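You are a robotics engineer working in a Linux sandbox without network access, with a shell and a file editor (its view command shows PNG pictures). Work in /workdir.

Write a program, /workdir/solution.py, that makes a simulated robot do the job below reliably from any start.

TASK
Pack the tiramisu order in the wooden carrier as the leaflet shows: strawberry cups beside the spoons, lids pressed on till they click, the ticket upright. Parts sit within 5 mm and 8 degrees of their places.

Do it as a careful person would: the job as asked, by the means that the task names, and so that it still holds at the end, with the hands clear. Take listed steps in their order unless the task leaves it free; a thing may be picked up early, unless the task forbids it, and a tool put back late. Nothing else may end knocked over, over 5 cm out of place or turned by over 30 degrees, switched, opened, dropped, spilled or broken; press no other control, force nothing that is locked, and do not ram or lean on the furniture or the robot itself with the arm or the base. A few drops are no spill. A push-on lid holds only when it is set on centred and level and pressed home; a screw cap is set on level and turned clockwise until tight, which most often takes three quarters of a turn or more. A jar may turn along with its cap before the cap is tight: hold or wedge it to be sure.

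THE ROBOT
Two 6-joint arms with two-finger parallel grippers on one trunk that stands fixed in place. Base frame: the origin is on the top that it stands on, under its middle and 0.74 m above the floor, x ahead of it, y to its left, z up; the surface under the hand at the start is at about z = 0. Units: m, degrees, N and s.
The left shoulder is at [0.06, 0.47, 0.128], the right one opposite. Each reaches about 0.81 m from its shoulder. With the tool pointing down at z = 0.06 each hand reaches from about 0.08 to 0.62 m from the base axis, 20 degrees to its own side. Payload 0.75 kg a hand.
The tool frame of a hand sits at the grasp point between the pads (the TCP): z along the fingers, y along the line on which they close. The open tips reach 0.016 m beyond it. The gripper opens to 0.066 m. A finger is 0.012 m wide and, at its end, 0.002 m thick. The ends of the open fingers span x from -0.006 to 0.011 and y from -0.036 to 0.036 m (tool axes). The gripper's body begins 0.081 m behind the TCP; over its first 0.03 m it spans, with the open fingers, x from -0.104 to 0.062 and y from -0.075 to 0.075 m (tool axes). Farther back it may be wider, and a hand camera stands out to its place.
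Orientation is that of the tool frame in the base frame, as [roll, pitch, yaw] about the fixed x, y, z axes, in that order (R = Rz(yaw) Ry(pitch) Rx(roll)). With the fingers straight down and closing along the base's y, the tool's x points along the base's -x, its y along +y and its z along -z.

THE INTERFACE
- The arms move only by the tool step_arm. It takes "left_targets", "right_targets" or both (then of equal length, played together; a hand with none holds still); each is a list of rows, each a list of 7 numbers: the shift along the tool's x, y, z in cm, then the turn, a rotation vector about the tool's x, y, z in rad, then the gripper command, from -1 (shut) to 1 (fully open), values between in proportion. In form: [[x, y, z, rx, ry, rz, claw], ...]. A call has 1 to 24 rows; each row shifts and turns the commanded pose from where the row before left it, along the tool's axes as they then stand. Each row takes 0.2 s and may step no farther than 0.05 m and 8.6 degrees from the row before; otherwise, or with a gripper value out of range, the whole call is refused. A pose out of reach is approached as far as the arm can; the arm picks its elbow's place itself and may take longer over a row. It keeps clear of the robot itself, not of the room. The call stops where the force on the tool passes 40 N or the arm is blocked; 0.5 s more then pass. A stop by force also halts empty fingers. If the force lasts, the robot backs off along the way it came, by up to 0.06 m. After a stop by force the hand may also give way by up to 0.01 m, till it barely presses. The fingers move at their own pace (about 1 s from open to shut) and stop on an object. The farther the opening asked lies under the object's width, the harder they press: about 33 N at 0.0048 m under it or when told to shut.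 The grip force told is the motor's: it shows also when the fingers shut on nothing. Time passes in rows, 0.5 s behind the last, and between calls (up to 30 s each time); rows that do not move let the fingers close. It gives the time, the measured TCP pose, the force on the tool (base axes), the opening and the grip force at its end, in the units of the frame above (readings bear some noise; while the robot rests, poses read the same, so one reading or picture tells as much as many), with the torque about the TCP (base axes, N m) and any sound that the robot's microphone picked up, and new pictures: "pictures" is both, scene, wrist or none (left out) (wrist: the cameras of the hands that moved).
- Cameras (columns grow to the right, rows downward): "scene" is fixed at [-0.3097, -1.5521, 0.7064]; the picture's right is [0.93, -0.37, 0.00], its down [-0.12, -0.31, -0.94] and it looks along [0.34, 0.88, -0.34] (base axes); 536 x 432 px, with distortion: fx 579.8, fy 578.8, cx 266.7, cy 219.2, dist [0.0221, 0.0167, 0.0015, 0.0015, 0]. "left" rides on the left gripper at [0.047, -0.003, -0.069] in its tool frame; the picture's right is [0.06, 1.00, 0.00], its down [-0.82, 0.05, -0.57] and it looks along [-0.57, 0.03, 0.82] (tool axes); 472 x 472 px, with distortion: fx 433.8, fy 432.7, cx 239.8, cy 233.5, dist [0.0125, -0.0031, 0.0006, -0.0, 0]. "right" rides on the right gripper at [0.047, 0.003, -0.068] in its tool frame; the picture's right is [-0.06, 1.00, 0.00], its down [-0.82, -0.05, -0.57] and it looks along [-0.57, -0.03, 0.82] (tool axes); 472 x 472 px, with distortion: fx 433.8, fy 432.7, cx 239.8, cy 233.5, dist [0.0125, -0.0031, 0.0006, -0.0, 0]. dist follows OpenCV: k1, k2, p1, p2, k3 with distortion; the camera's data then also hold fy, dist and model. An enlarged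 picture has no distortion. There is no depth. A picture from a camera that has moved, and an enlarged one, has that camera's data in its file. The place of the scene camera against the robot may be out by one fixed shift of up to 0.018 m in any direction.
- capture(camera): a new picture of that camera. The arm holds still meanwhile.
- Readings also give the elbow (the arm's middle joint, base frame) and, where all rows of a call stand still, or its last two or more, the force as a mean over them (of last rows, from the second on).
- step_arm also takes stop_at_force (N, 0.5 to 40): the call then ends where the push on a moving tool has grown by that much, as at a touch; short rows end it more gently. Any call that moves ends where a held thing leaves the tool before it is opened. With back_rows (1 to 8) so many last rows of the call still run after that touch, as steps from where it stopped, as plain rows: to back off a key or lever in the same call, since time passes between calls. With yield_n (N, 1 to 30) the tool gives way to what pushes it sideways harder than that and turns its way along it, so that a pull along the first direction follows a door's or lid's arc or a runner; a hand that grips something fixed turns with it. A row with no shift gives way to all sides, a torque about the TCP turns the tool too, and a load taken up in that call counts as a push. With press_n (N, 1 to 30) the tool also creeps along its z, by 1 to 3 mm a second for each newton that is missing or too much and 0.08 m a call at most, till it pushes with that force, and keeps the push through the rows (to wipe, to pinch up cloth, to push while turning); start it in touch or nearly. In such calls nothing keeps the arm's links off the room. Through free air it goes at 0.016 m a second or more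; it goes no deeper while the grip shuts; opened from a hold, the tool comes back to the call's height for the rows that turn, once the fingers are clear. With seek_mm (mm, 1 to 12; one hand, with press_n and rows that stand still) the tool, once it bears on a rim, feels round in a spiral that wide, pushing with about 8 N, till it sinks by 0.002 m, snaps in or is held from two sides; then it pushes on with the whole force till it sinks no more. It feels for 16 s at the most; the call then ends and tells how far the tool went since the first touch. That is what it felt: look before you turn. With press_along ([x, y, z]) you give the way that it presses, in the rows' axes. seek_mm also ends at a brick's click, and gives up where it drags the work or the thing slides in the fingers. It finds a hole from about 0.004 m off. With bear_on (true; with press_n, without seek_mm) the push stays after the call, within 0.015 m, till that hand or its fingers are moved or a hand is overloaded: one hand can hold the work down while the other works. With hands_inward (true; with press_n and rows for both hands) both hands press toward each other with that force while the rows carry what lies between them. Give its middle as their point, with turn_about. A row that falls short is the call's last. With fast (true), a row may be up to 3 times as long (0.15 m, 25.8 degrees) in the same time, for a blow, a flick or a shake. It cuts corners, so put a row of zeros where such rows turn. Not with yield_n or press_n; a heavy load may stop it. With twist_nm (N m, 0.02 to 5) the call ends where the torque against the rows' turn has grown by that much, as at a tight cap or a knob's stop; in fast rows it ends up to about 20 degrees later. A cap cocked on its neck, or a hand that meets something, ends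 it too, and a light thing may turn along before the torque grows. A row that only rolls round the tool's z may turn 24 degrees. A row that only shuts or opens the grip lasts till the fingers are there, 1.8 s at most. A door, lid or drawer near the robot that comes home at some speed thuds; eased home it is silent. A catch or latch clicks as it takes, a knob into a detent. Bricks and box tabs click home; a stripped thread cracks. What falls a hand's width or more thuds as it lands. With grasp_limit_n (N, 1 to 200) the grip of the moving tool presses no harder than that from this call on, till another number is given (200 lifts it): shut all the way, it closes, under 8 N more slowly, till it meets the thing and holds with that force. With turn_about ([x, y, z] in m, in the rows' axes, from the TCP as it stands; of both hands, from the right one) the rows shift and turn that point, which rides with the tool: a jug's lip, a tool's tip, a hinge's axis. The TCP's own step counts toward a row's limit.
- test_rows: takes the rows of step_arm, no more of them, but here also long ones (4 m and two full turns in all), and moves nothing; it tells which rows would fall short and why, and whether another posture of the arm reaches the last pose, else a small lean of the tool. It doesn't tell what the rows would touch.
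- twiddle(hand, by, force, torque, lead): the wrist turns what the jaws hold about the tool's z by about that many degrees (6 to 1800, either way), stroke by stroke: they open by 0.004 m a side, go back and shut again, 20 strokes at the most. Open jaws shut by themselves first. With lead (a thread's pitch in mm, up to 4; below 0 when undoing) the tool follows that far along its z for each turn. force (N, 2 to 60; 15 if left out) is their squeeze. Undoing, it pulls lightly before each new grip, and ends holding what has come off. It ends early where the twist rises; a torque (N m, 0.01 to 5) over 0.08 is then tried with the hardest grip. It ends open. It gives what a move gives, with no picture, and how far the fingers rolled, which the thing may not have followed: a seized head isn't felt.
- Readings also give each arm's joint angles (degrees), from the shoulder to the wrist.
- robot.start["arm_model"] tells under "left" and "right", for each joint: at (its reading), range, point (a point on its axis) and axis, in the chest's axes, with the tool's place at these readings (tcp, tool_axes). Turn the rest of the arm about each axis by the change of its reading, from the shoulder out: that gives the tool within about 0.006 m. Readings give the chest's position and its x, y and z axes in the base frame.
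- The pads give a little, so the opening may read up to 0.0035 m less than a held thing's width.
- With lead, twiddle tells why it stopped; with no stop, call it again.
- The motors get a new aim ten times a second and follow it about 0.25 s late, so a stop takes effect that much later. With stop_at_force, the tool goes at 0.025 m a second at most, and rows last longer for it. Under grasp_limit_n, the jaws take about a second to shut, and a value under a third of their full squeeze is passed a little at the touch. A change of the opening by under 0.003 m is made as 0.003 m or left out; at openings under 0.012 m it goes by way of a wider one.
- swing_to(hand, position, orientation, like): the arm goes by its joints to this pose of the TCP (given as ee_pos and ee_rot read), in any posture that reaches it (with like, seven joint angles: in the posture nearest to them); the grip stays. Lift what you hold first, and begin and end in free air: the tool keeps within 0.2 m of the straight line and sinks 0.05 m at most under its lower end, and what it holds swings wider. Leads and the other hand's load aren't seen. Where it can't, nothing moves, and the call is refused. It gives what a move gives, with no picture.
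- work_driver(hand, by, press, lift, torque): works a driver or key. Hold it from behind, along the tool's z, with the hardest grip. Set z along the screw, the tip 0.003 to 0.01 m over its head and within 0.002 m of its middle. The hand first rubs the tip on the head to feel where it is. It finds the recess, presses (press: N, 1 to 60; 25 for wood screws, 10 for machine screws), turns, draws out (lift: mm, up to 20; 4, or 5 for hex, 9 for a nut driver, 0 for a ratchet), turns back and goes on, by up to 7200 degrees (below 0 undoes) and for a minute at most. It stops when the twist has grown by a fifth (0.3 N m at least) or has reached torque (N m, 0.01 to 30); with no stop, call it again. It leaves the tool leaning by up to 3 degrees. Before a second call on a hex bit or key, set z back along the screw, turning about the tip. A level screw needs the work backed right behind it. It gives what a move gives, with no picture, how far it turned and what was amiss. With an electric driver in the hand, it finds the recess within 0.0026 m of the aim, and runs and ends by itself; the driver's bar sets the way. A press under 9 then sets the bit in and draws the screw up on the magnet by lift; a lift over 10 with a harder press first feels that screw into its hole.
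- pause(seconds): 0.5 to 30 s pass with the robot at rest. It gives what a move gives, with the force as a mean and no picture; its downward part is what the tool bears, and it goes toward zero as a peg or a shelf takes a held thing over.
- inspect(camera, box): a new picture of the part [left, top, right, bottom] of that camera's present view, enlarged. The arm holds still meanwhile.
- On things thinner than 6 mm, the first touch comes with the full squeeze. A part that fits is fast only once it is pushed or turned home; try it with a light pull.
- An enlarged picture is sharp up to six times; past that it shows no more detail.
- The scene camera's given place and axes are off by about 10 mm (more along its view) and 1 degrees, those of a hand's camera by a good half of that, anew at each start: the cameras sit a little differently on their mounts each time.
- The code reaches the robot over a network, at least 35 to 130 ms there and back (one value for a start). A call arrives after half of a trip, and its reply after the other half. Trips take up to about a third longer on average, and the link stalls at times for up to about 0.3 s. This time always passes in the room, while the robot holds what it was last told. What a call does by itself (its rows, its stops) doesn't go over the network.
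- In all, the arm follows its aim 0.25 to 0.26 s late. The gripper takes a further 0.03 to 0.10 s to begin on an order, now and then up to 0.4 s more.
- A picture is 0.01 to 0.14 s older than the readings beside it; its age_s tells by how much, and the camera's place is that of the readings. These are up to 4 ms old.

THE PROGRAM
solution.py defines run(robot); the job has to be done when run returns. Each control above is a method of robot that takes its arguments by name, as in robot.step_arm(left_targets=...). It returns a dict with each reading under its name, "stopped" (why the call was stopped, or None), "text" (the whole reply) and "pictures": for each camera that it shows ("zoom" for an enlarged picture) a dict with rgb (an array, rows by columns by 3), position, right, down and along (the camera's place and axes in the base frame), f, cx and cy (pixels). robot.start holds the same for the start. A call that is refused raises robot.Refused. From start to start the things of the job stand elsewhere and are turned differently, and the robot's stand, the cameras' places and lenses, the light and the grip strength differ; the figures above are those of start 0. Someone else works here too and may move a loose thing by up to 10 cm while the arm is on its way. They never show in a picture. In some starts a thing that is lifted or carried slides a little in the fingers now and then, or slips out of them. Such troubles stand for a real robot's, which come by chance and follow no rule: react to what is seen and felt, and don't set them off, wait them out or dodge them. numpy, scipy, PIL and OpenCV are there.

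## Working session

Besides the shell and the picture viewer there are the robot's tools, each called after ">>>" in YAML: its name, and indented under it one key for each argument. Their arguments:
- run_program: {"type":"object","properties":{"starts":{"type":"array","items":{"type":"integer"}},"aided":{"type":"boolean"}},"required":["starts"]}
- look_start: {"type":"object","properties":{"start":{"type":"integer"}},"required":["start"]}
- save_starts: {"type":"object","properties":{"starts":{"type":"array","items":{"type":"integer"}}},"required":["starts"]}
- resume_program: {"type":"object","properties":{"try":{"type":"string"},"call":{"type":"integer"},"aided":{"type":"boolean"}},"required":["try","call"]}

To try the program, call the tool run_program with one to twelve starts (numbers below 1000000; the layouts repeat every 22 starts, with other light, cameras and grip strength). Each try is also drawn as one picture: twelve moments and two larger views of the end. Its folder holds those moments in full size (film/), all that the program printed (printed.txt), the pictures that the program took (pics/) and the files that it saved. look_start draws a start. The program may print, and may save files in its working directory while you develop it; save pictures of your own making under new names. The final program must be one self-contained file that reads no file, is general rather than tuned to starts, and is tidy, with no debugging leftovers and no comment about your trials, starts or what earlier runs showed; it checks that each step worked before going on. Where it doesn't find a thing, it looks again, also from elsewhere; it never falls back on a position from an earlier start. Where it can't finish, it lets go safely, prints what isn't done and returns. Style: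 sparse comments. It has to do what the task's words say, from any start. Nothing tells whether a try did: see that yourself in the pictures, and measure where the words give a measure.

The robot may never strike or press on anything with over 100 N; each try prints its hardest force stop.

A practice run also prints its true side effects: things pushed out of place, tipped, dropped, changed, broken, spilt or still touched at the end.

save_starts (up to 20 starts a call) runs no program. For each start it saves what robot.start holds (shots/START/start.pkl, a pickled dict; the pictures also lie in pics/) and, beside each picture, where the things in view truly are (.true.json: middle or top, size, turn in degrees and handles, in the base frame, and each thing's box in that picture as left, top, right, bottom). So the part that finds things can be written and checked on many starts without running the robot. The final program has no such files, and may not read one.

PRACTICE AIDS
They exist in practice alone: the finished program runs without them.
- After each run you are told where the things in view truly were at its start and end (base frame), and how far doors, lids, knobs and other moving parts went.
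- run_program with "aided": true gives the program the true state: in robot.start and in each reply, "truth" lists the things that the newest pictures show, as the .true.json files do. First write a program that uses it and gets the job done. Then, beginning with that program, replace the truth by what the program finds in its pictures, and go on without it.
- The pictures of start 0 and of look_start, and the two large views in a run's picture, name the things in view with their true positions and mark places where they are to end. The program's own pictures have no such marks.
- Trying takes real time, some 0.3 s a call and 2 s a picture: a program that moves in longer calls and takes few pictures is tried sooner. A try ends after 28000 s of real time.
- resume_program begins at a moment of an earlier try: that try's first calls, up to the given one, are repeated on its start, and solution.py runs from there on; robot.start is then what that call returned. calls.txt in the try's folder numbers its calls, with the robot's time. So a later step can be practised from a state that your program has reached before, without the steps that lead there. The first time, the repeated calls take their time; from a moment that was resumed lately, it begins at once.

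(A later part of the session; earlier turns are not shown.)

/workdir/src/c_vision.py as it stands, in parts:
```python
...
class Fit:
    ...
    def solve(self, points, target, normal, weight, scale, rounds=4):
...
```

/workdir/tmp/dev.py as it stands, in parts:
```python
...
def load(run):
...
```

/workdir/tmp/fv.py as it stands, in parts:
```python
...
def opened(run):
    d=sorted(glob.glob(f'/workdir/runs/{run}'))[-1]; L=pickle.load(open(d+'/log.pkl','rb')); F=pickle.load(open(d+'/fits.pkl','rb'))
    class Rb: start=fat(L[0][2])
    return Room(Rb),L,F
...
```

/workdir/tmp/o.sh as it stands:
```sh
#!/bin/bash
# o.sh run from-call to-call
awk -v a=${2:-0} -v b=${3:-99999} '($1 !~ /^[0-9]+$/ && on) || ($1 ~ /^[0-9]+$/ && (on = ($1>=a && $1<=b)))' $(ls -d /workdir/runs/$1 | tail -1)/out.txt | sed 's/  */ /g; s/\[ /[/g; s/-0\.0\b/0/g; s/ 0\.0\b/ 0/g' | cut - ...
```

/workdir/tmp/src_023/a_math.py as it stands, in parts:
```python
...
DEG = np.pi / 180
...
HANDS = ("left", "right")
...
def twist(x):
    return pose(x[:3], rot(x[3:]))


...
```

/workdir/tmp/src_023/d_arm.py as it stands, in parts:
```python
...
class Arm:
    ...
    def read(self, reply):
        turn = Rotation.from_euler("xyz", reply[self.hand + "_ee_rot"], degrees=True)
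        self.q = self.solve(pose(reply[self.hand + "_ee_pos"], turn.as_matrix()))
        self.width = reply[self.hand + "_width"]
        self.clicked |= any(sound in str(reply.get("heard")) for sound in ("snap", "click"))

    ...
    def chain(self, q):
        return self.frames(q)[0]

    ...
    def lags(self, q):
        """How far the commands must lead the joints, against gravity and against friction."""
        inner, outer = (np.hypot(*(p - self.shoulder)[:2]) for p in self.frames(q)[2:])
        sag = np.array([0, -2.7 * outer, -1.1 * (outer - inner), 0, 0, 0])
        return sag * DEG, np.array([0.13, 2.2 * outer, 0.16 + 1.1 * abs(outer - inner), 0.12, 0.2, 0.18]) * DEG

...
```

```bash
cd /workdir; python3 tmp/fv.py 024_start14 316z 319z 332z 358z 361z 344z && cp tmp/m.png tmp/m1.png;  python3 tmp/fv.py 024_start19 365z 368z 373z 378z 384z 456z && echo done
```

```text
316 spoon 0.92 57 [-0.88  0.24  0.18 -0.2   0.55  0.18] [0.26 5.67 1.42 3.65 0.22 0.54]
319 spoon 0.97 60 [-0.21 -1.56 -0.39 -1.    0.23 -0.34] [0.27 5.63 0.87 3.68 0.21 0.51]
332 spoon 0.00 0 [0. 0. 0. 0. 0. 0.] [1.28 6.68 3.01 4.   0.8  0.8 ]
365 spoon 0.69 59 [ 0.12 -5.84 -0.47 -1.47 -0.14 -0.04] [0.15 3.4  2.96 2.9  0.12 0.76]
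368 spoon 0.30 17 [-0.06  0.11 -0.03  0.01 -0.09 -0.06] [0.24 6.34 3.01 3.96 0.33 0.79]
373 spoon 0.10 1 [-0.03  0.21  0.01  0.11  0.02 -0.  ] [0.59 6.38 3.01 3.89 0.46 0.8 ]
378 spoon 0.00 0 [0. 0. 0. 0. 0. 0.] [1.26 6.61 3.01 4.   0.8  0.8 ]
384 spoon 0.73 53 [-0.44 -2.2  -0.04 -1.22  0.29  0.01] [0.2  3.49 2.97 3.05 0.18 0.78]
456 ticket 0.31 16 [-0.06 -0.21  1.22 -0.15  0.13 -0.07] [2.92 0.79 1.07 0.53 2.17 0.09]
doneTraceback (most recent call last):
  File "/workdir/tmp/fv.py", line 21, in <module>
    uv=f.outline()[1]*4; c=(uv.min(0)+uv.max(0))/2; s=int(np.ptp(uv,axis=0).max()*1.15+80); im=cv2.getRectSubPix(im,(s,s),tuple(c))
                            ~~~~~~^^^
    return umr_minimum(a, axis, None, out, keepdims, initial, where)
ValueError: zero-size array to reduction operation minimum which has no identity
```

View /workdir/tmp/m.png

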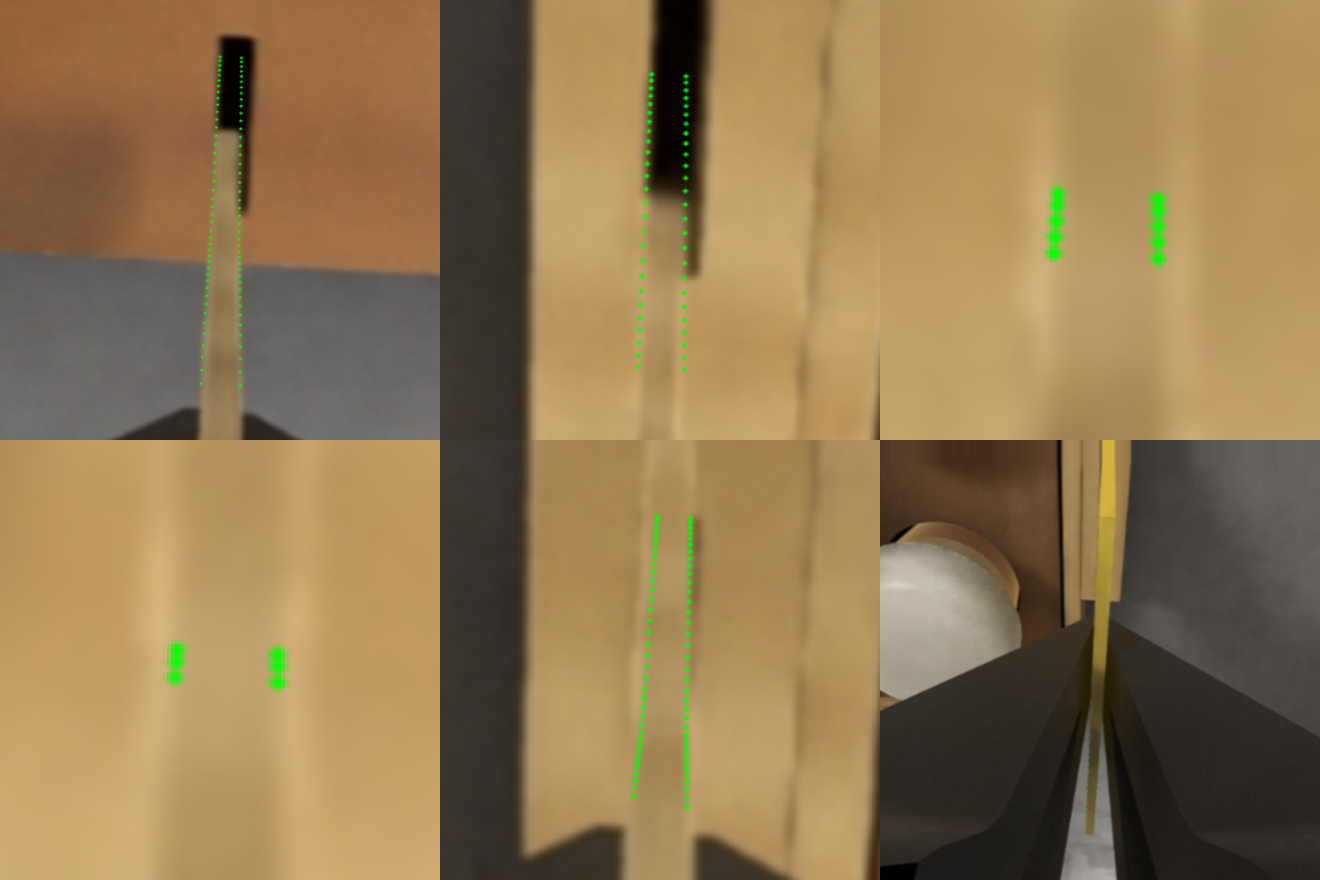

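```bash
cd /workdir; W=210 bash tmp/o.sh 024_start19 648 830
```

```text
 659 890 descend gate 21: 31.6/0.9 27.7/0.9 25.1/0.7 21.8/0.7 18.9/0.8 16.0/0.2 13.6/0.0 10.7/0.3 4.5/0.2 0.8/0.3 -2.4/0.7 [0.0 0 0.3]
 660 892 shut 1.2 F 19.7
 662 894 fit#365 l spoon OK 0.69/0.84 59 [0.1 -5.8 -0.5 -1.5 -0.1 0] tru [-10.0 2.1 -0.6] y0 t4
 665 902 fit#366 r carrie OK 0.97/0.97 235 [-0.2 -0.3 -0.2 0 0 0.1] tru [-1.9 -0.2 -0.2] y0 t0
 668 904 fit#367 r carrie OK 0.95/0.95 233 [-0.3 -0.2 0.2 0 0.1 0] tru [-1.8 -0.1 0.2] y0 t0
 668 904 fit#368 l spoon BAD 0.30/0.46 17 [-0.1 0.1 0 0 -0.1 -0.1] tru [-6.0 2.0 -0.5] y1 t2
 668 904 fit#369 l spoon BAD 0.89/0.89 16 [-0.2 20.2 -1.1 10.4 0.1 -0.1] tru [4.3 -3.2 -2.4] y1 t2
 668 904 fit#370 l carrie OK 0.85/0.85 34 [0.4 -0.1 0.1 0 0 0] tru [-2.0 -0.6 0.1] y0 t0
 668 904 fit#371 r spoon OK 0.94/0.94 79 [0.1 -12.6 4.3 -8.0 -0.2 0] tru [-1.5 0.1 0.2] y1 t2
 677 913 descend gate 32: 49.7/0.9 42.6/0.6 39.0/0.5 34.5/0.5 35.9/0.4 32.0/0.8 31.6/0.5 31.5/1.8 31.6/2.0!3 31.3/2.2!5 [0.8 0.4 0.2]
 678 915 lower -> False
 680 915 fit#372 r carrie OK 0.96/0.96 229 [0.1 -0.1 0.2 0.1 0.1 0] tru [-1.9 -0.4 0.2] y0 t0
 680 915 fit#373 l spoon BAD 0.10/0.10 1 [0 0.2 0 0.1 0 0] tru [4.5 -4.3 -2.6] y1 t1
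 680 915 fit#374 l spoon BAD 0.00/0.00 0 [0.6 6.4 -0.2 2.8 -0.3 0] tru [7.8 -6.4 -2.4] y1 t1
 680 915 fit#375 l carrie OK 0.95/0.95 36 [0.2 -0.1 0.1 0 0 0] tru [-2.0 -0.5 0.1] y0 t0
 680 915 fit#376 r spoon OK 0.90/0.90 76 [-0.2 -14.4 4.7 -9.4 0.1 0] tru [-2.0 0.1 0.3] y1 t1
 688 923 descend gate 32: 41.7/0.6 41.3/1.5 38.4/0.4 36.8/0.0 32.7/1.8 32.7/1.4 32.4/2.5 32.4/1.1!4 32.4/0.9!6 [0.4 0.2 -0.1]
 689 924 lower -> False
 691 924 fit#377 r carrie OK 0.95/0.95 227 [-0.2 0 0.3 0.1 0 0] tru [-1.8 -0.2 0.3] y0 t0
 691 924 fit#378 l spoon BAD 0.00/0.00 0 [0.0 0 0 0 0 0] tru [5.3 -3.8 -3.2] y1 t2
 691 924 fit#379 l spoon BAD 0.00/0.00 0 [0.0 0 0 0 0 0] tru [5.3 -3.8 -3.2] y1 t2
 691 924 fit#380 l carrie OK 0.95/0.95 36 [0.2 -0.2 0.2 0 0 0] tru [-2.0 -0.4 0.2] y-0 t0
 691 924 fit#381 r spoon OK 0.89/0.89 75 [-0.3 -17.4 5.2 -11.5 0.1 0] tru [-2.1 0.3 -0.5] y1 t2
 701 934 descend gate 32: 39.2/5.0 38.7/1.1 38.9/1.4 36.9/1.2 36.4/1.3 35.9/0.3 33.1/0.3 31.7/0.6 31.7/3.0 31.6/2.5!3 31.3/0.7!5 [0.3 0 0]
 702 936 lower -> False
 705 940 fit#382 r carrie OK 0.94/0.94 205 [-0.2 0.1 0.5 0.1 0.1 0] tru [-1.7 -0.2 0.4] y0 t0
 708 942 fit#383 r carrie OK 0.94/0.94 204 [0 0.2 0.3 0.1 0.1 0] tru [-1.6 -0.3 0.2] y0 t0
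 708 942 fit#384 l spoon OK 0.73/0.73 53 [-0.4 -2.2 0 -1.2 0.3 0] tru [3.2 -2.8 -4.9] y1 t11
 708 942 fit#385 l spoon BAD 0.00/0.00 0 [2.3 32.1 1.2 14.6 -1.2 -0.2] tru [21.6 -13.8 -5.3] y1 t11
 708 942 fit#386 l carrie BAD 0.59/0.59 29 [0.2 -0.5 -0.1 0 0 0] tru [-2.2 -0.3 -0.1] y0 t0
 708 942 fit#387 r spoon OK 0.99/0.99 81 [-0.1 -14.1 5.6 -9.6 -0.4 0.2] tru [-1.7 -0.7 0.3] y1 t11
 718 953 descend gate 32: 49.3/27.0 44.1/2.1 39.8/0.5 36.2/0.1 34.3/0.2 32.8/1.0 30.2/0.4 30.2/0.3 30.2/0.8 30.3/2.0!4 30.0/1.2!5 [0.4 0.2 -0.1]
 719 954 lower -> False
 721 954 fit#388 r carrie OK 0.94/0.94 202 [0.2 -0.3 -0.1 0 0 0.1] tru [-2.1 -0.3 -0.1] y0 t0
 721 954 fit#389 l spoon BAD 0.00/0.00 0 [0.0 0 0 0 0 0] tru [5.2 -4.0 -4.1] y1 t0
 721 954 fit#390 l spoon BAD 0.00/0.00 0 [0.0 0 0 0 0 0] tru [5.2 -4.0 -4.1] y1 t0
 721 954 fit#391 l carrie OK 0.95/0.95 37 [-0.1 0 0 0 0 0.1] tru [-1.8 -0.2 0] y0 t0
 721 954 fit#392 r spoon OK 0.95/0.95 77 [-0.2 -14.4 6.0 -10.2 0.1 0] tru [-1.2 -0.8 -0.1] y1 t0
 729 962 descend gate 32: 45.9/1.4 42.4/0.8 36.2/0.9 32.0/0.5 32.2/0.9 32.1/1.2 32.0/1.4 31.9/1.9!3 31.9/2.0!5 [0.6 0.4 -0.1]
 730 964 lower -> False
 732 964 fit#393 r carrie OK 0.93/0.93 204 [0 0.2 0.4 0.1 0.1 0] tru [-1.7 -0.4 0.4] y0 t0
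 732 964 fit#394 l spoon BAD 0.50/0.50 6 [-0.4 -0.7 0 -0.4 0.3 0] tru [5.7 -3.3 -4.9] y1 t3
 732 964 fit#395 l spoon BAD 0.36/0.36 15 [-0.1 -2.4 0.7 -0.3 -0.1 0] tru [3.9 -2.6 -4.5] y1 t3
 732 964 fit#396 l carrie OK 0.92/0.92 36 [0.2 0 0.2 0 0 0] tru [-1.9 -0.4 0.2] y0 t0
 732 964 fit#397 r spoon OK 0.95/0.95 77 [-0.1 -17.2 7.0 -12.3 0 0] tru [-1.2 0 -0.2] y1 t3
 739 971 descend gate 32: 36.8/4.1 34.8/2.3 35.8/0.2 35.4/0.5 32.8/0.7 32.8/1.7 32.5/3.1!3 32.2/0.2!4 [0.2 0 -0.1]
 740 973 lower -> False
 743 977 fit#398 r carrie OK 0.91/0.91 187 [0.0 0.2 0 0 0 0] tru [-1.7 -0.5 0] y0 t0
 746 979 fit#399 r carrie OK 0.93/0.94 192 [0 -0.1 0 0 0.1 0] tru [-1.9 -0.3 0] y0 t0
 746 979 fit#400 l spoon OK 0.83/0.83 58 [0 -1.1 0.3 -1.2 0 -0.1] tru [5.0 -4.0 -6.5] y0 t13
 746 979 fit#401 l carrie OK 0.64/0.64 28 [0.4 -0.3 0.1 0 0 0] tru [-2.3 -0.5 0.1] y0 t0
 746 979 fit#402 r spoon BAD 0.00/0.03 0 [0 0.1 -0.1 0.1 0 0] tru [4.4 -4.0 -6.9] y0 t13
 759 992 descend gate 32: 48.3/2.4 42.1/0.9 38.4/0.7 36.4/0.4 35.2/0.6 34.0/1.7 34.0/1.7 35.2/0.2 29.3/2.1 28.2/0.5 26.8/0.2 24.7/0.7 23.8/2.9 24.0/2.6!5 [0.5 0.3 -0.2]
 760 994 lower -> False
 762 994 fit#403 r carrie OK 0.93/0.93 194 [0 0.4 -0.1 0 0 0] tru [-1.5 -0.5 -0.1] y0 t0
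 762 994 fit#404 l spoon OK 0.80/0.80 56 [-0.3 -2.0 0.2 -1.5 0.3 0] tru [4.8 -3.4 -7.3] y1 t13
 762 994 fit#405 l carrie OK 0.85/0.85 39 [0.2 -0.5 0.2 0 0 0.1] tru [-2.2 -0.4 0.2] y0 t0
 762 994 fit#406 r spoon OK 0.76/0.76 63 [0.3 -19.0 4.2 -12.5 -0.3 0] tru [-2.6 0.4 -4.6] y1 t13
 773 1006 descend gate 32: 44.1/32.1 41.1/4.8 39.2/1.1 35.3/0.6 33.5/0.1 32.3/0.1 27.6/0.6 27.1/0.3 27.2/1.7 26.8/2.7!3 26.5/1.2!4 26.5/1.1!6 [0.4 0.3 0.1]
 774 1007 lower -> False
 776 1007 fit#407 r carrie OK 0.92/0.92 189 [0.3 0 -0.4 0 0 0] tru [-1.8 -0.7 -0.4] y0 t0
 776 1007 fit#408 l spoon BAD 0.00/0.00 0 [0.0 0 0 0 0 0] tru [6.5 -3.8 -5.0] y1 t1
 776 1007 fit#409 l spoon BAD 0.00/0.00 0 [0.0 0 0 0 0 0] tru [6.5 -3.8 -5.0] y1 t1
 776 1007 fit#410 l carrie OK 1.00/1.00 31 [-0.3 -0.3 0.3 0 0 0] tru [-1.8 -0.1 0.3] y0 t0
 776 1007 fit#411 r spoon OK 1.00/1.00 81 [-0.4 -18.4 7.7 -12.4 0.2 -0.2] tru [-2.0 0.3 -1.0] y1 t1
 792 1023 descend gate 32: 50.0/3.0 46.2/2.0 38.0/1.0 34.6/1.8 35.0/0.5 35.1/1.2 36.0/0.6 37.7/1.5 34.9/2.7 34.1/0.8 35.0/0.8 36.8/0.6 33.1/0.1 32.8/0.1 32.7/0.4!3 32.7/1.6!4 32.5/2.9!6 [0.6 0.2 -0.1]
 793 1024 lower -> False
 793 1024 place TROUBLE the spoon won't go in
 793 1024 recover 
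 793 1024 put_back left
 795 1029 fit#412 l spoon OK 0.62/0.62 55 [0.3 -8.8 -0.6 -3.1 -0.2 -0.1] tru [-3.0 2.3 -8.7] y1 t14
 795 1029 fit#413 l spoon OK 0.82/0.82 66 [0.8 -27.0 1.8 -15.3 -0.6 -0.2] tru [-11.4 2.1 -7.8] y1 t14
 808 1044 descend gate 32: 43.0/0.9 38.3/0.6 38.0/0.5 34.9/1.1 34.0/2.0 34.7/0.5 32.0/0.8 28.6/0.4 27.4/0.7 24.9/0.4 19.7/0.7 14.9/0.5 12.7/3.5!5 [-0.2 0.6 -0.1]
 820 1057 descend gate 32: 44.3/1.4 40.9/0.5 35.6/0.1 33.0/0.4 29.5/1.2 27.9/0.6 25.6/0.5 22.7/0.7 17.7/0.6 11.3/1.0 3.2/0.7 -1.1/0.6 [-0.1 -0.1 -0.2]
 822 1060 search carrier
 826 1068 fit#414 l carrie OK 1.00/1.00 178 [0.4 -0.8 0.4 0 0 0.1] tru [-2.6 -0.5 0.4] y0 t0
 826 1068 search -> True
 826 1068 search rack
 828 1071 fit#415 l rack OK 0.99/0.99 140 [-0.8 0.4 0.2 -0.1 0 -0.1] 
 828 1071 search -> True
 828 1071 pick left spoon tilt 0 w2
 830 1074 fit#416 l spoon OK 0.87/0.91 75 [1.8 -0.7 -0.1 5.7 -0.4 0.1] tru [-6.3 1.4 0.7] y0 t9
```

```bash
cd /workdir; W=210 bash tmp/o.sh 024_start10 48 85;  W=210 bash tmp/o.sh 024_start12 185 205; W=230 bash tmp/o.sh 024_start12 615 650;  W=230 bash tmp/o.sh 024_start12 760 831
```

```text
 49 93 carrier [0.3 0] -91.1008894521792 []
 49 93 pack ice pack 
 49 93 search ice pack
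 51 98 fit#134 l ice pa OK 1.00/1.00 96 [-0.8 0.9 2.5 0 -0.2 0.1] tru [7.2 -3.5 2.5] y-0 t0
 51 98 search -> True
 51 98 pick left ice pack tilt 0 w36
 53 101 fit#135 l ice pa BAD 0.56/0.56 36 [2.5 0.5 1.2 0 -0.1 0] tru [9.5 -2.5 1.2] y-0 t0
 53 101 pick TROUBLE the ice pack isn't where it was
 53 101 recover 
 53 101 search carrier
 56 108 fit#136 r carrie OK 0.99/0.99 267 [-0.1 -0.1 -0.2 0.1 -0.2 -0.1] tru [2.2 -2.1 -0.2] y-0 t0
 56 108 search -> True
 56 108 search ice pack
 59 115 fit#137 l ice pa OK 1.00/1.00 96 [-0.3 -0.6 2.2 -0.1 -0.2 0] tru [7.0 -4.1 2.2] y-0 t0
 59 115 search -> True
 59 115 pick left ice pack tilt 24 w36
 61 119 fit#138 l ice pa BAD 0.44/0.44 24 [0.3 0.5 0.1 0 0 -0.2] tru [7.2 -3.6 0.1] y-1 t0
 61 119 pick TROUBLE the ice pack isn't where it was
 61 119 recover 
 61 119 search carrier
 64 126 fit#139 r carrie OK 0.99/0.99 269 [0.2 -0.2 -0.4 0.1 -0.2 0] tru [2.0 -2.2 -0.4] y-0 t0
 64 126 search -> True
 64 126 search ice pack
 67 133 fit#140 l ice pa OK 1.00/1.00 96 [0.3 0 2.2 -0.1 -0.2 0] tru [7.3 -4.1 2.2] y-0 t0
 67 133 search -> True
 67 133 pick left ice pack tilt -32 w36
 69 136 fit#141 l ice pa OK 0.99/0.99 76 [1.6 1.1 1.9 0 0 0.1] tru [8.6 -2.7 1.9] y-0 t0
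 79 146 descend gate 14: 24.4/1.3 18.2/1.1 16.3/1.0 13.0/0.8 10.6/0.5 8.0/0.4 6.2/0.4 1.1/0.2 -0.5/0.4 [0.0 -0.2 0]
 80 148 shut 35.5 F 18.4
 82 150 fit#142 l ice pa OK 0.93/0.93 41 [0.0 -0.1 0.2 0 -0.1 0] tru [8.4 -1.9 1.6] y-0 t0
 85 159 fit#143 r carrie OK 0.99/0.99 110 [0.1 0.4 0 0.1 -0.1 0] tru [2.4 -2.3 0.1] y-0 t0
 186 276 fit#178 l carrie OK 1.00/1.00 222 [0.7 -0.3 0 -0.1 0 0] tru [6.9 -0.5 0] y-0 t0
 186 276 fit#179 l strawb OK 0.93/0.93 64 [-0.2 0.9 0 0 0 0] tru [6.3 -0.3 0] y-6 t0
 186 276 pack strawberry cup 
 186 276 search strawberry cup
 189 284 fit#180 r strawb OK 0.90/0.90 61 [-0.7 0 0.6 0.1 0 0] tru [6.3 -0.3 0.6] y73 t0
 189 284 fit#181 r coffee BAD 0.00/0.00 0 [-1.1 -0.4 0 0 0 0] tru [50.7 -57.5 0] y-3 t0
 189 284 search -> True
 189 284 pick right strawberry cup tilt 8 w51
 191 286 fit#182 r strawb BAD 0.00/0.03 0 [-0.3 0.1 0 0 0 0] tru [37.0 -41.3 0] y74 t0
 191 286 pick TROUBLE the strawberry cup isn't where it was
 191 286 recover 
 191 286 search carrier
 194 294 fit#183 l carrie OK 1.00/1.00 448 [0.5 -0.2 0.3 0 0.1 0.1] tru [6.9 -0.7 0.3] y-0 t0
 194 294 search -> True
 194 294 search strawberry cup
 197 302 fit#184 r strawb BAD 0.00/0.06 0 [0 0.4 0 0 0 0] tru [37.3 -41.0 0] y74 t0
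 197 302 fit#185 r strawb OK 0.94/0.94 66 [-0.4 -0.7 0.4 0.1 0 0] tru [6.9 -0.1 0.4] y74 t0
 197 302 fit#186 r coffee BAD 0.00/0.00 0 [0 0 0 0 0 0] tru [51.8 -53.1 0] y-3 t0
 197 302 search -> True
 197 302 pick right strawberry cup tilt 8 w51
 199 306 fit#187 r strawb OK 0.97/0.97 67 [-1.0 -0.1 0.1 0 0 0] tru [5.9 -0.2 0.1] y74 t0
 616 882 fit#330 l spoon OK 0.99/1.00 72 [-1.3 -2.2 -0.2 -1.8 1.0 -0.2] tru [9.6 0 -0.4] y-1 t4
 619 892 fit#331 r carrie OK 0.92/0.92 202 [0.2 0 -0.1 0.1 0 0] tru [7.4 0 -0.1] y-0 t0
 622 894 fit#332 r carrie OK 0.93/0.93 204 [0.2 0 -0.2 0.1 0 0] tru [7.3 0 -0.2] y-0 t0
 622 894 fit#333 l spoon OK 0.95/0.95 36 [0 1.4 0.8 0.7 0 0] tru [7.5 0.1 -0.3] y-1 t2
 622 894 fit#334 l carrie OK 1.00/1.00 40 [-0.2 -0.2 -0.3 -0.1 0 0] tru [7.2 0.3 -0.3] y-0 t0
 622 894 fit#335 r spoon OK 0.91/0.91 78 [0.1 0.2 0.5 1.0 0.2 0.1] tru [6.7 -0.4 0.3] y-1 t2
 631 903 descend gate 32: 48.5/3.4 42.3/1.2 40.6/2.7 37.4/0.3 32.8/2.1 32.7/0.8 32.7/2.1 33.0/2.7!3 32.6/0.9!4 32.8/0.9!6 [0.3 0 -0.3]
 632 904 lower -> False
 634 904 fit#336 r carrie OK 0.90/0.90 199 [0.0 -0.2 0 0 0 0.1] tru [7.2 0.1 0] y-0 t0
 634 904 fit#337 l spoon OK 0.87/0.87 34 [0.4 -3.6 0.5 -2.5 -0.2 -0.3] tru [6.1 0.1 0.6] y-2 t1
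 634 904 fit#338 l carrie OK 0.97/0.97 39 [-0.4 0 0 0 0 0] tru [7.4 0.5 0] y-0 t0
 634 904 fit#339 r spoon OK 0.92/0.92 79 [-0.2 3.7 0.3 3.5 0.4 -0.1] tru [6.7 -0.5 0.7] y-2 t1
 650 921 descend gate 32: 41.0/2.2 38.6/3.7 37.5/1.1 35.5/0.8 35.7/0.8 29.5/0.9!-3 29.2/0.5 26.6/0.6 25.5/0.7 23.7/1.2 19.4/1.3 12.6/0.3 5.8/0.5 0.8/0.6 0.9/0.9 1.2/1.0!3 0.7/0.7!4 [-0.1 0 -0.2]
 761 1076 fit#375 r carrie OK 0.94/0.94 81 [-0.2 -0.4 0.5 -0.1 0.1 0] tru [7.1 0.2 0.4] y-0 t0
 764 1078 fit#376 r carrie OK 0.99/0.99 83 [0.5 -0.4 0.5 -0.1 0.1 0] tru [6.9 -0.4 0.4] y-0 t0
 764 1078 fit#377 l ticket OK 0.64/0.98 30 [0.1 0 -0.1 0 -0.1 0] tru [6.4 -0.9 0.5] y-0 t0
 764 1078 fit#378 l carrie OK 1.00/1.00 30 [-0.2 -0.3 0.1 0 0 0] tru [6.9 0.1 0.1] y-0 t0
 764 1078 fit#379 r ticket OK 0.94/0.94 74 [0.5 0.1 0 0.1 -0.2 0] tru [6.4 -1.7 0.8] y-0 t0
 777 1091 descend gate 20: 33.9/1.2 29.5/0.4 22.3/1.1 22.1/0.9 23.7/1.1 25.7/1.1 25.7/0.9 22.6/2.2 27.6/4.0 22.8/2.1 21.1/1.8 20.7/0.4 20.7/0.4!3 20.7/0.6!5 [0.2 0.2 -0.2]
 778 1092 lower -> False
 780 1092 fit#380 r carrie OK 0.98/0.98 86 [0.2 -0.2 0.5 -0.1 0.1 0] tru [6.9 -0.3 0.5] y-0 t0
 780 1092 fit#381 l ticket OK 0.77/0.98 36 [-0.3 0 0 0 0.3 0] tru [6.7 -1.2 1.2] y-1 t0
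 780 1092 fit#382 l carrie OK 1.00/1.00 29 [0 -0.2 0.2 0 0 0] tru [6.8 -0.1 0.2] y-0 t0
 780 1092 fit#383 r ticket OK 0.99/0.99 75 [0.4 0 0 0 0 0] tru [6.8 -1.8 1.4] y-1 t0
 797 1109 descend gate 20: 31.5/0.7 22.3/2.1 22.4/1.6 24.5/1.5 24.7/1.3 24.8/0.9 25.1/0.8 25.3/1.0 23.8/1.0 23.7/1.3 23.8/1.2 25.8/1.6 23.6/1.9 21.5/1.7 20.6/1.7 20.6/1.8!3 20.6/1.8!4 20.6/2.3!6 [0.3 0.5 0]
 798 1111 lower -> False
 800 1111 fit#384 r carrie OK 0.98/0.98 85 [0.1 -0.2 0.4 0 0.1 0] tru [6.8 -0.3 0.4] y-0 t0
 800 1111 fit#385 l ticket OK 0.91/0.98 43 [-0.9 0 0.1 0 0.7 0] tru [6.3 -0.7 0.7] y-0 t1
 800 1111 fit#386 l carrie OK 1.00/1.00 28 [-0.2 -0.3 0.1 0 0 -0.1] tru [6.7 0 0.1] y-0 t0
 800 1111 fit#387 r ticket OK 0.92/0.92 71 [0.9 0.1 -0.1 0 -0.5 0] tru [6.4 -1.7 0.9] y-0 t1
 823 1134 descend gate 20: 33.0/0.9 24.9/1.6 27.2/3.6 22.9/5.0 25.9/0.8 28.2/3.9 25.4/1.5 22.6/1.6 24.0/1.3 24.9/1.8 24.1/1.4 29.4/3.4 22.1/2.6 20.6/1.6 20.6/1.5!3 13.6/1.2 10.0/1.2 5.9/1.5 0.8/1.4 0.8/1.5 0.8/1.5 0.8/1.7!3 0.8/1.
 825 1134 fit#388 r carrie OK 0.97/0.97 70 [0 -0.2 0.7 0 0.1 0] tru [6.8 -0.2 0.7] y-0 t0
 825 1134 fit#389 l ticket OK 1.00/1.00 28 [0.5 -0.2 -0.3 -0.3 -0.1 -0.1] tru [6.6 -0.8 0.2] y-0 t0
 825 1134 fit#390 l carrie OK 1.00/1.00 23 [-0.1 -0.3 -0.1 0 0 -0.1] tru [6.6 -0.1 -0.1] y-0 t0
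 825 1134 fit#391 r ticket OK 0.95/0.95 38 [-0.5 -0.2 -0.3 0 0.2 0] tru [6.7 -0.5 0.7] y-0 t0
 825 1134 lower -> True
 828 1138 check ticket 
 828 1138 fit#392 r carrie OK 0.97/0.97 69 [-0.1 0 0.8 0 0.1 0] tru [6.9 -0.1 0.8] y-0 t0
 828 1138 fit#393 r ticket OK 0.90/0.92 47 [1.3 0.7 0 0 0.2 0.3] tru [6.8 -0.5 0.3] y0 t0
 831 1148 end, real 1298 s
```

```bash
cd /workdir; cat > tmp/t32.py <<'E'
exec(open('/workdir/tmp/fv.py').read().split("if __name__")[0])
def moves(run):
    R,L,F=opened(run); out=[]
    T={a.hand:a.chain(a.command) for a in R.arms}
    for i,(name,k,r) in enumerate(L[1:],1):
        if name!='step_arm': continue
        for a in R.arms:
            rows=k.get(a.hand+'_targets')
            if not rows: continue
            b=a.q.copy(); a.read(r); c0=a.solve(T[a.hand])
            for w in rows: T[a.hand]=T[a.hand]@twist(np.r_[np.array(w[:3])/100,w[3:6]])
            if r['stopped']: T[a.hand]=a.chain(a.q)
            sag,fr=a.lags(a.q)
            out.append(dict(i=i,hand=a.hand,n=len(rows),b=b,q=a.q.copy(),c0=c0,c=a.solve(T[a.hand]),sag=sag,fr=fr,w=a.width))
    return out
if __name__=='__main__':
    allm={}
    for d in sorted(glob.glob('runs/02[34]_*')):
        M=allm[d]=moves(d[5:])
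        for h in HANDS:
            m=[x for x in M if x['hand']==h]; s=''
            for j in range(6):
                last=None; v=[]
                for x in m:
                    dq=x['q'][j]-x['b'][j]
                    if x['n']>3: last=None; continue
                    if abs(dq)>0.08*DEG:
                        lag=x['c'][j]-x['q'][j]-x['sag'][j]; way=np.sign(dq)
                        if last and last[0]!=way: v.append(way*(lag-last[1])/2/x['fr'][j])
                        last=way,lag
                s+=' | %.2f±%.2f n%d'%(np.median(v),1.5*np.median(np.abs(v-np.median(v))),len(v)) if v else ' | -'
            print(d[5:],h[0],s)
    pickle.dump(allm,open('tmp/moves.pkl','wb'))
E
python3 tmp/t32.py
```

```text
023_start10 l  | 0.39±0.20 n7 | 0.80±0.35 n5 | 0.23±0.83 n8 | 0.31±0.52 n13 | -0.13±0.80 n8 | 0.12±0.45 n17
023_start10 r  | 0.35±0.64 n30 | 0.95±0.08 n18 | 0.31±0.96 n17 | 0.10±0.56 n55 | 0.79±1.17 n11 | 0.21±0.76 n54
023_start13 l  | 0.45±0.49 n21 | 0.98±0.06 n18 | 0.21±0.87 n21 | -0.24±0.64 n45 | -0.14±0.77 n22 | 0.13±0.68 n59
023_start13 r  | 0.67±0.39 n15 | 0.82±0.31 n23 | -0.04±0.62 n26 | -0.21±0.78 n39 | 0.48±1.32 n15 | -0.28±0.89 n41
023_start16 l  | 0.34±0.55 n37 | 0.94±0.07 n18 | 0.40±0.63 n29 | -0.07±0.79 n58 | 0.23±0.92 n32 | 0.13±0.79 n47
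023_start16 r  | 0.43±0.56 n18 | 0.18±0.73 n24 | 0.20±0.67 n27 | -0.07±1.10 n36 | -0.38±0.84 n33 | -0.11±0.60 n39
023_start17 l  | 0.81±0.53 n21 | 0.60±0.87 n36 | 0.10±0.57 n55 | 0.10±1.04 n47 | -0.04±1.08 n47 | -0.15±0.98 n63
023_start17 r  | 0.79±0.59 n27 | 0.85±0.17 n47 | 0.33±0.51 n45 | 0.14±0.87 n65 | -0.27±1.14 n37 | 0.26±0.74 n62
023_start18 l  | 0.78±0.44 n11 | 0.93±0.10 n27 | 0.21±0.74 n17 | -0.22±0.92 n41 | 0.03±0.83 n23 | 0.21±0.79 n41
023_start18 r  | 0.47±0.50 n18 | 0.93±0.14 n16 | 0.47±0.51 n15 | 0.30±0.65 n40 | 0.62±1.12 n11 | 0.14±0.53 n59
023_start24 l  | 0.44±0.34 n18 | 0.96±0.06 n13 | -0.10±0.43 n15 | -0.08±0.99 n39 | -0.00±1.14 n18 | 0.43±0.81 n46
023_start24 r  | 0.57±0.33 n21 | 0.80±0.29 n35 | 0.17±0.56 n25 | 0.03±0.85 n44 | -0.20±0.89 n27 | 0.18±0.82 n38
024_start10 l  | 0.46±0.48 n19 | 0.93±0.18 n22 | 0.18±0.88 n23 | 0.07±1.19 n18 | -0.23±1.08 n25 | -0.01±0.69 n24
024_start10 r  | 0.33±0.55 n24 | 0.92±0.14 n22 | -0.10±1.01 n17 | -0.13±0.70 n63 | -0.27±0.38 n13 | -0.08±0.81 n63
024_start11 l  | 0.52±0.34 n46 | 0.95±0.26 n36 | 0.47±0.46 n69 | 0.18±0.71 n113 | 0.34±0.83 n71 | 0.31±0.62 n118
024_start11 r  | 0.26±0.74 n21 | 0.92±0.15 n22 | 0.48±0.66 n25 | -0.09±0.85 n44 | 0.08±0.66 n29 | 0.21±1.01 n35
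024_start12 l  | 0.44±0.46 n34 | 0.96±0.12 n32 | 0.37±0.73 n45 | 0.20±0.70 n56 | 0.51±0.57 n26 | 0.20±0.64 n75
024_start12 r  | 0.05±0.44 n17 | 0.87±0.25 n23 | 0.15±0.51 n30 | -0.05±0.63 n45 | 0.13±1.15 n37 | 0.17±0.71 n43
024_start14 l  | 0.46±0.51 n16 | 0.89±0.25 n17 | 0.35±0.63 n15 | -0.00±0.88 n35 | -0.23±0.62 n10 | 0.03±0.83 n44
024_start14 r  | 0.41±0.70 n13 | 0.94±0.06 n16 | 0.38±0.60 n26 | 0.43±0.90 n43 | 0.36±1.13 n24 | -0.08±0.86 n39
024_start15 l  | 0.63±0.42 n20 | 0.95±0.09 n11 | 0.47±0.29 n28 | 0.14±0.48 n44 | 0.31±0.56 n26 | 0.37±0.50 n62
024_start15 r  | 0.73±0.49 n13 | 0.90±0.13 n31 | 0.28±0.74 n25 | 0.15±0.94 n51 | -0.04±0.75 n35 | 0.11±0.68 n47
024_start19 l  | 0.62±0.31 n27 | 0.87±0.13 n43 | 0.36±0.60 n38 | 0.03±0.76 n97 | 0.18±0.77 n36 | 0.25±0.68 n105
024_start19 r  | 0.11±0.67 n18 | 0.94±0.10 n20 | -0.07±0.54 n30 | -0.21±1.06 n48 | -0.16±0.95 n33 | -0.24±0.62 n42
024_start20 l  | 0.38±0.34 n14 | 0.93±0.08 n12 | 0.22±0.80 n15 | 0.17±0.63 n29 | -0.23±0.75 n11 | 0.09±0.83 n31
024_start20 r  | 0.52±0.55 n18 | 0.85±0.33 n16 | -0.08±0.55 n16 | 0.01±0.46 n47 | 0.21±0.49 n12 | 0.29±0.66 n63
024_start9 l  | 0.37±0.61 n18 | 1.02±0.07 n9 | 0.61±0.20 n17 | 0.31±0.48 n36 | 0.34±0.29 n14 | 0.15±0.72 n52
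024_start9 r  | -0.10±0.67 n15 | 0.40±0.87 n25 | 0.12±0.65 n35 | -0.13±0.86 n54 | -0.02±0.95 n35 | -0.11±0.66 n59
```

```bash
cd /workdir; cat > tmp/t33.py <<'E'
exec(open('/workdir/tmp/fv.py').read().split("if __name__")[0])
M=pickle.load(open('tmp/moves.pkl','rb'))['runs/'+sys.argv[1]]
np.set_printoptions(precision=2,suppress=True,linewidth=200,floatmode='fixed',sign=' ')
m=[x for x in M if int(sys.argv[2])<=x['i']<=int(sys.argv[3])]
print(m[0]['q']/DEG,'fr',m[0]['fr']/DEG,'sag',m[0]['sag']/DEG)
for x in m: print(x['i'],x['n'],'dc',(x['c']-x['c0'])/DEG,'dq',(x['q']-x['b'])/DEG,'lag',(x['c']-x['q']-x['sag'])/DEG)
E
python3 tmp/t33.py 024_start12 801 823
```

```text
[-48.76 -39.96  40.24  -0.97  91.52  50.32] fr [ 0.13  1.18  0.49  0.12  0.20  0.18] sag [ 0.00 -1.44 -0.33  0.00  0.00  0.00]
801 2 dc [ 0.42  0.24  1.42 -0.19 -0.82  0.55] dq [ 0.25 -0.04  1.62 -0.44 -1.17  0.66] lag [ 0.02  1.11 -0.27 -0.02  0.26 -0.05]
802 2 dc [ 0.00  0.14 -1.15  0.31 -0.09 -0.59] dq [ 0.01  0.57 -1.44  0.14  0.22 -0.49] lag [ 0.01  0.69  0.03  0.15 -0.05 -0.15]
803 2 dc [-0.02 -2.54  1.62  0.00  0.48  0.48] dq [ 0.03 -0.28  1.34  0.15  0.50  0.31] lag [-0.03 -1.57  0.31  0.01 -0.07  0.02]
804 2 dc [-0.04  0.01 -1.16 -0.18 -1.12 -0.50] dq [-0.03 -0.17 -0.29 -0.12 -0.82 -0.31] lag [-0.04 -1.39 -0.56 -0.05 -0.37 -0.17]
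805 2 dc [-0.01  2.26  0.04 -0.02  0.04  0.45] dq [-0.08 -0.01 -0.41 -0.12 -0.21  0.12] lag [ 0.03  0.88 -0.12  0.06 -0.12  0.17]
806 2 dc [ 0.07  0.10  0.76  0.22  0.58  0.02] dq [-0.03  0.24  0.09  0.06  0.37  0.07] lag [ 0.13  0.74  0.55  0.21  0.09  0.12]
807 2 dc [ 0.07 -0.04  0.20  0.02 -0.03 -0.03] dq [ 0.13  0.03  0.47 -0.09  0.07  0.02] lag [ 0.07  0.67  0.28  0.32 -0.01  0.07]
808 2 dc [-0.02 -2.36 -0.01  0.07 -0.49 -0.04] dq [ 0.07  0.01 -0.29  0.13  0.13  0.07] lag [-0.02 -1.69  0.55  0.27 -0.63 -0.04]
809 2 dc [-0.18 -0.06  0.10 -0.02 -0.20 -0.22] dq [ 0.00 -0.06 -0.06  0.03 -0.38  0.01] lag [-0.20 -1.70  0.72  0.22 -0.44 -0.26]
810 2 dc [-0.07 -0.04  0.16 -0.03  0.46 -0.09] dq [ 0.00 -0.23  0.57  0.03 -0.06  0.00] lag [-0.27 -1.51  0.31  0.16  0.07 -0.36]
811 2 dc [-0.07  2.24 -1.10 -0.13  0.00 -0.09] dq [-0.07  0.09 -1.17 -0.00  0.30 -0.07] lag [-0.27  0.64  0.38  0.03 -0.22 -0.38]
812 2 dc [-0.03  0.18  1.73 -0.06 -0.27 -0.06] dq [-0.01  0.06  1.27 -0.04 -0.06 -0.42] lag [-0.28  0.76  0.83  0.02 -0.44 -0.02]
813 2 dc [-0.03  0.12  0.25 -0.00 -0.77  0.66] dq [ 0.07 -0.01  0.30  0.01 -0.56  0.98] lag [-0.38  0.89  0.77  0.01 -0.65 -0.34]
814 2 dc [-0.05  0.11  0.28 -0.05 -0.51 -0.76] dq [-0.01 -0.01  0.02 -0.03 -0.02 -0.80] lag [-0.42  1.00  1.04 -0.01 -1.14 -0.30]
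815 2 dc [-0.06  0.11  0.27  0.00 -0.50  0.48] dq [-0.17  0.67  0.14 -0.06 -0.73  0.24] lag [-0.31  0.44  1.17  0.05 -0.91 -0.06]
816 2 dc [ 0.04 -0.04  0.68  0.02 -0.65 -0.01] dq [ 0.01  0.06  0.59  0.00 -0.64  0.02] lag [-0.28  0.35  1.26  0.07 -0.92 -0.08]
817 2 dc [ 0.03  0.03  0.89  0.02 -0.90 -0.01] dq [-0.00 -0.00  0.79 -0.08 -0.85  0.02] lag [-0.25  0.38  1.36  0.16 -0.97 -0.11]
818 3 dc [ 0.04  0.17  0.98  0.05 -1.03 -0.01] dq [ 0.01 -0.12  1.19  0.05 -1.28  0.13] lag [-0.22  0.67  1.15  0.15 -0.71 -0.24]
819 2 dc [ 0.03 -0.05  0.30  0.02 -0.23 -0.24] dq [ 0.01 -0.17  0.33 -0.02 -0.30 -0.19] lag [-0.19  0.80  1.12  0.20 -0.64 -0.29]
820 2 dc [ 0.03 -0.00  0.21  0.04 -0.14  0.01] dq [ 0.00  0.00  0.00  0.00  0.00  0.00] lag [-0.17  0.80  1.33  0.23 -0.79 -0.29]
821 2 dc [ 0.03 -0.00  0.21  0.04 -0.14  0.01] dq [ 0.01 -0.09  0.17 -0.01 -0.21  0.01] lag [-0.14  0.89  1.37  0.28 -0.71 -0.29]
822 2 dc [ 0.03  0.02  0.17  0.04 -0.08  0.00] dq [-0.00 -0.15  0.27 -0.01 -0.26  0.00] lag [-0.12  1.06  1.27  0.33 -0.54 -0.29]
823 2 dc [ 0.03  0.07  0.10  0.05 -0.01  0.00] dq [-0.01 -0.06  0.10 -0.00 -0.04 -0.01] lag [-0.08  1.18  1.27  0.38 -0.50 -0.28]
```

```bash
cd /workdir; python3 tmp/fv.py 024_start10 135 138 && echo done
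```

```text
135 ice pack 0.56 36 [ 2.52  0.52  1.18  0.   -0.11  0.04] [1.13 0.17 0.98 0.31 0.31 0.16]
138 ice pack 0.44 24 [ 0.33  0.51  0.13  0.01 -0.02 -0.16] [1.98 0.2  1.01 0.31 0.31 0.19]
done
```

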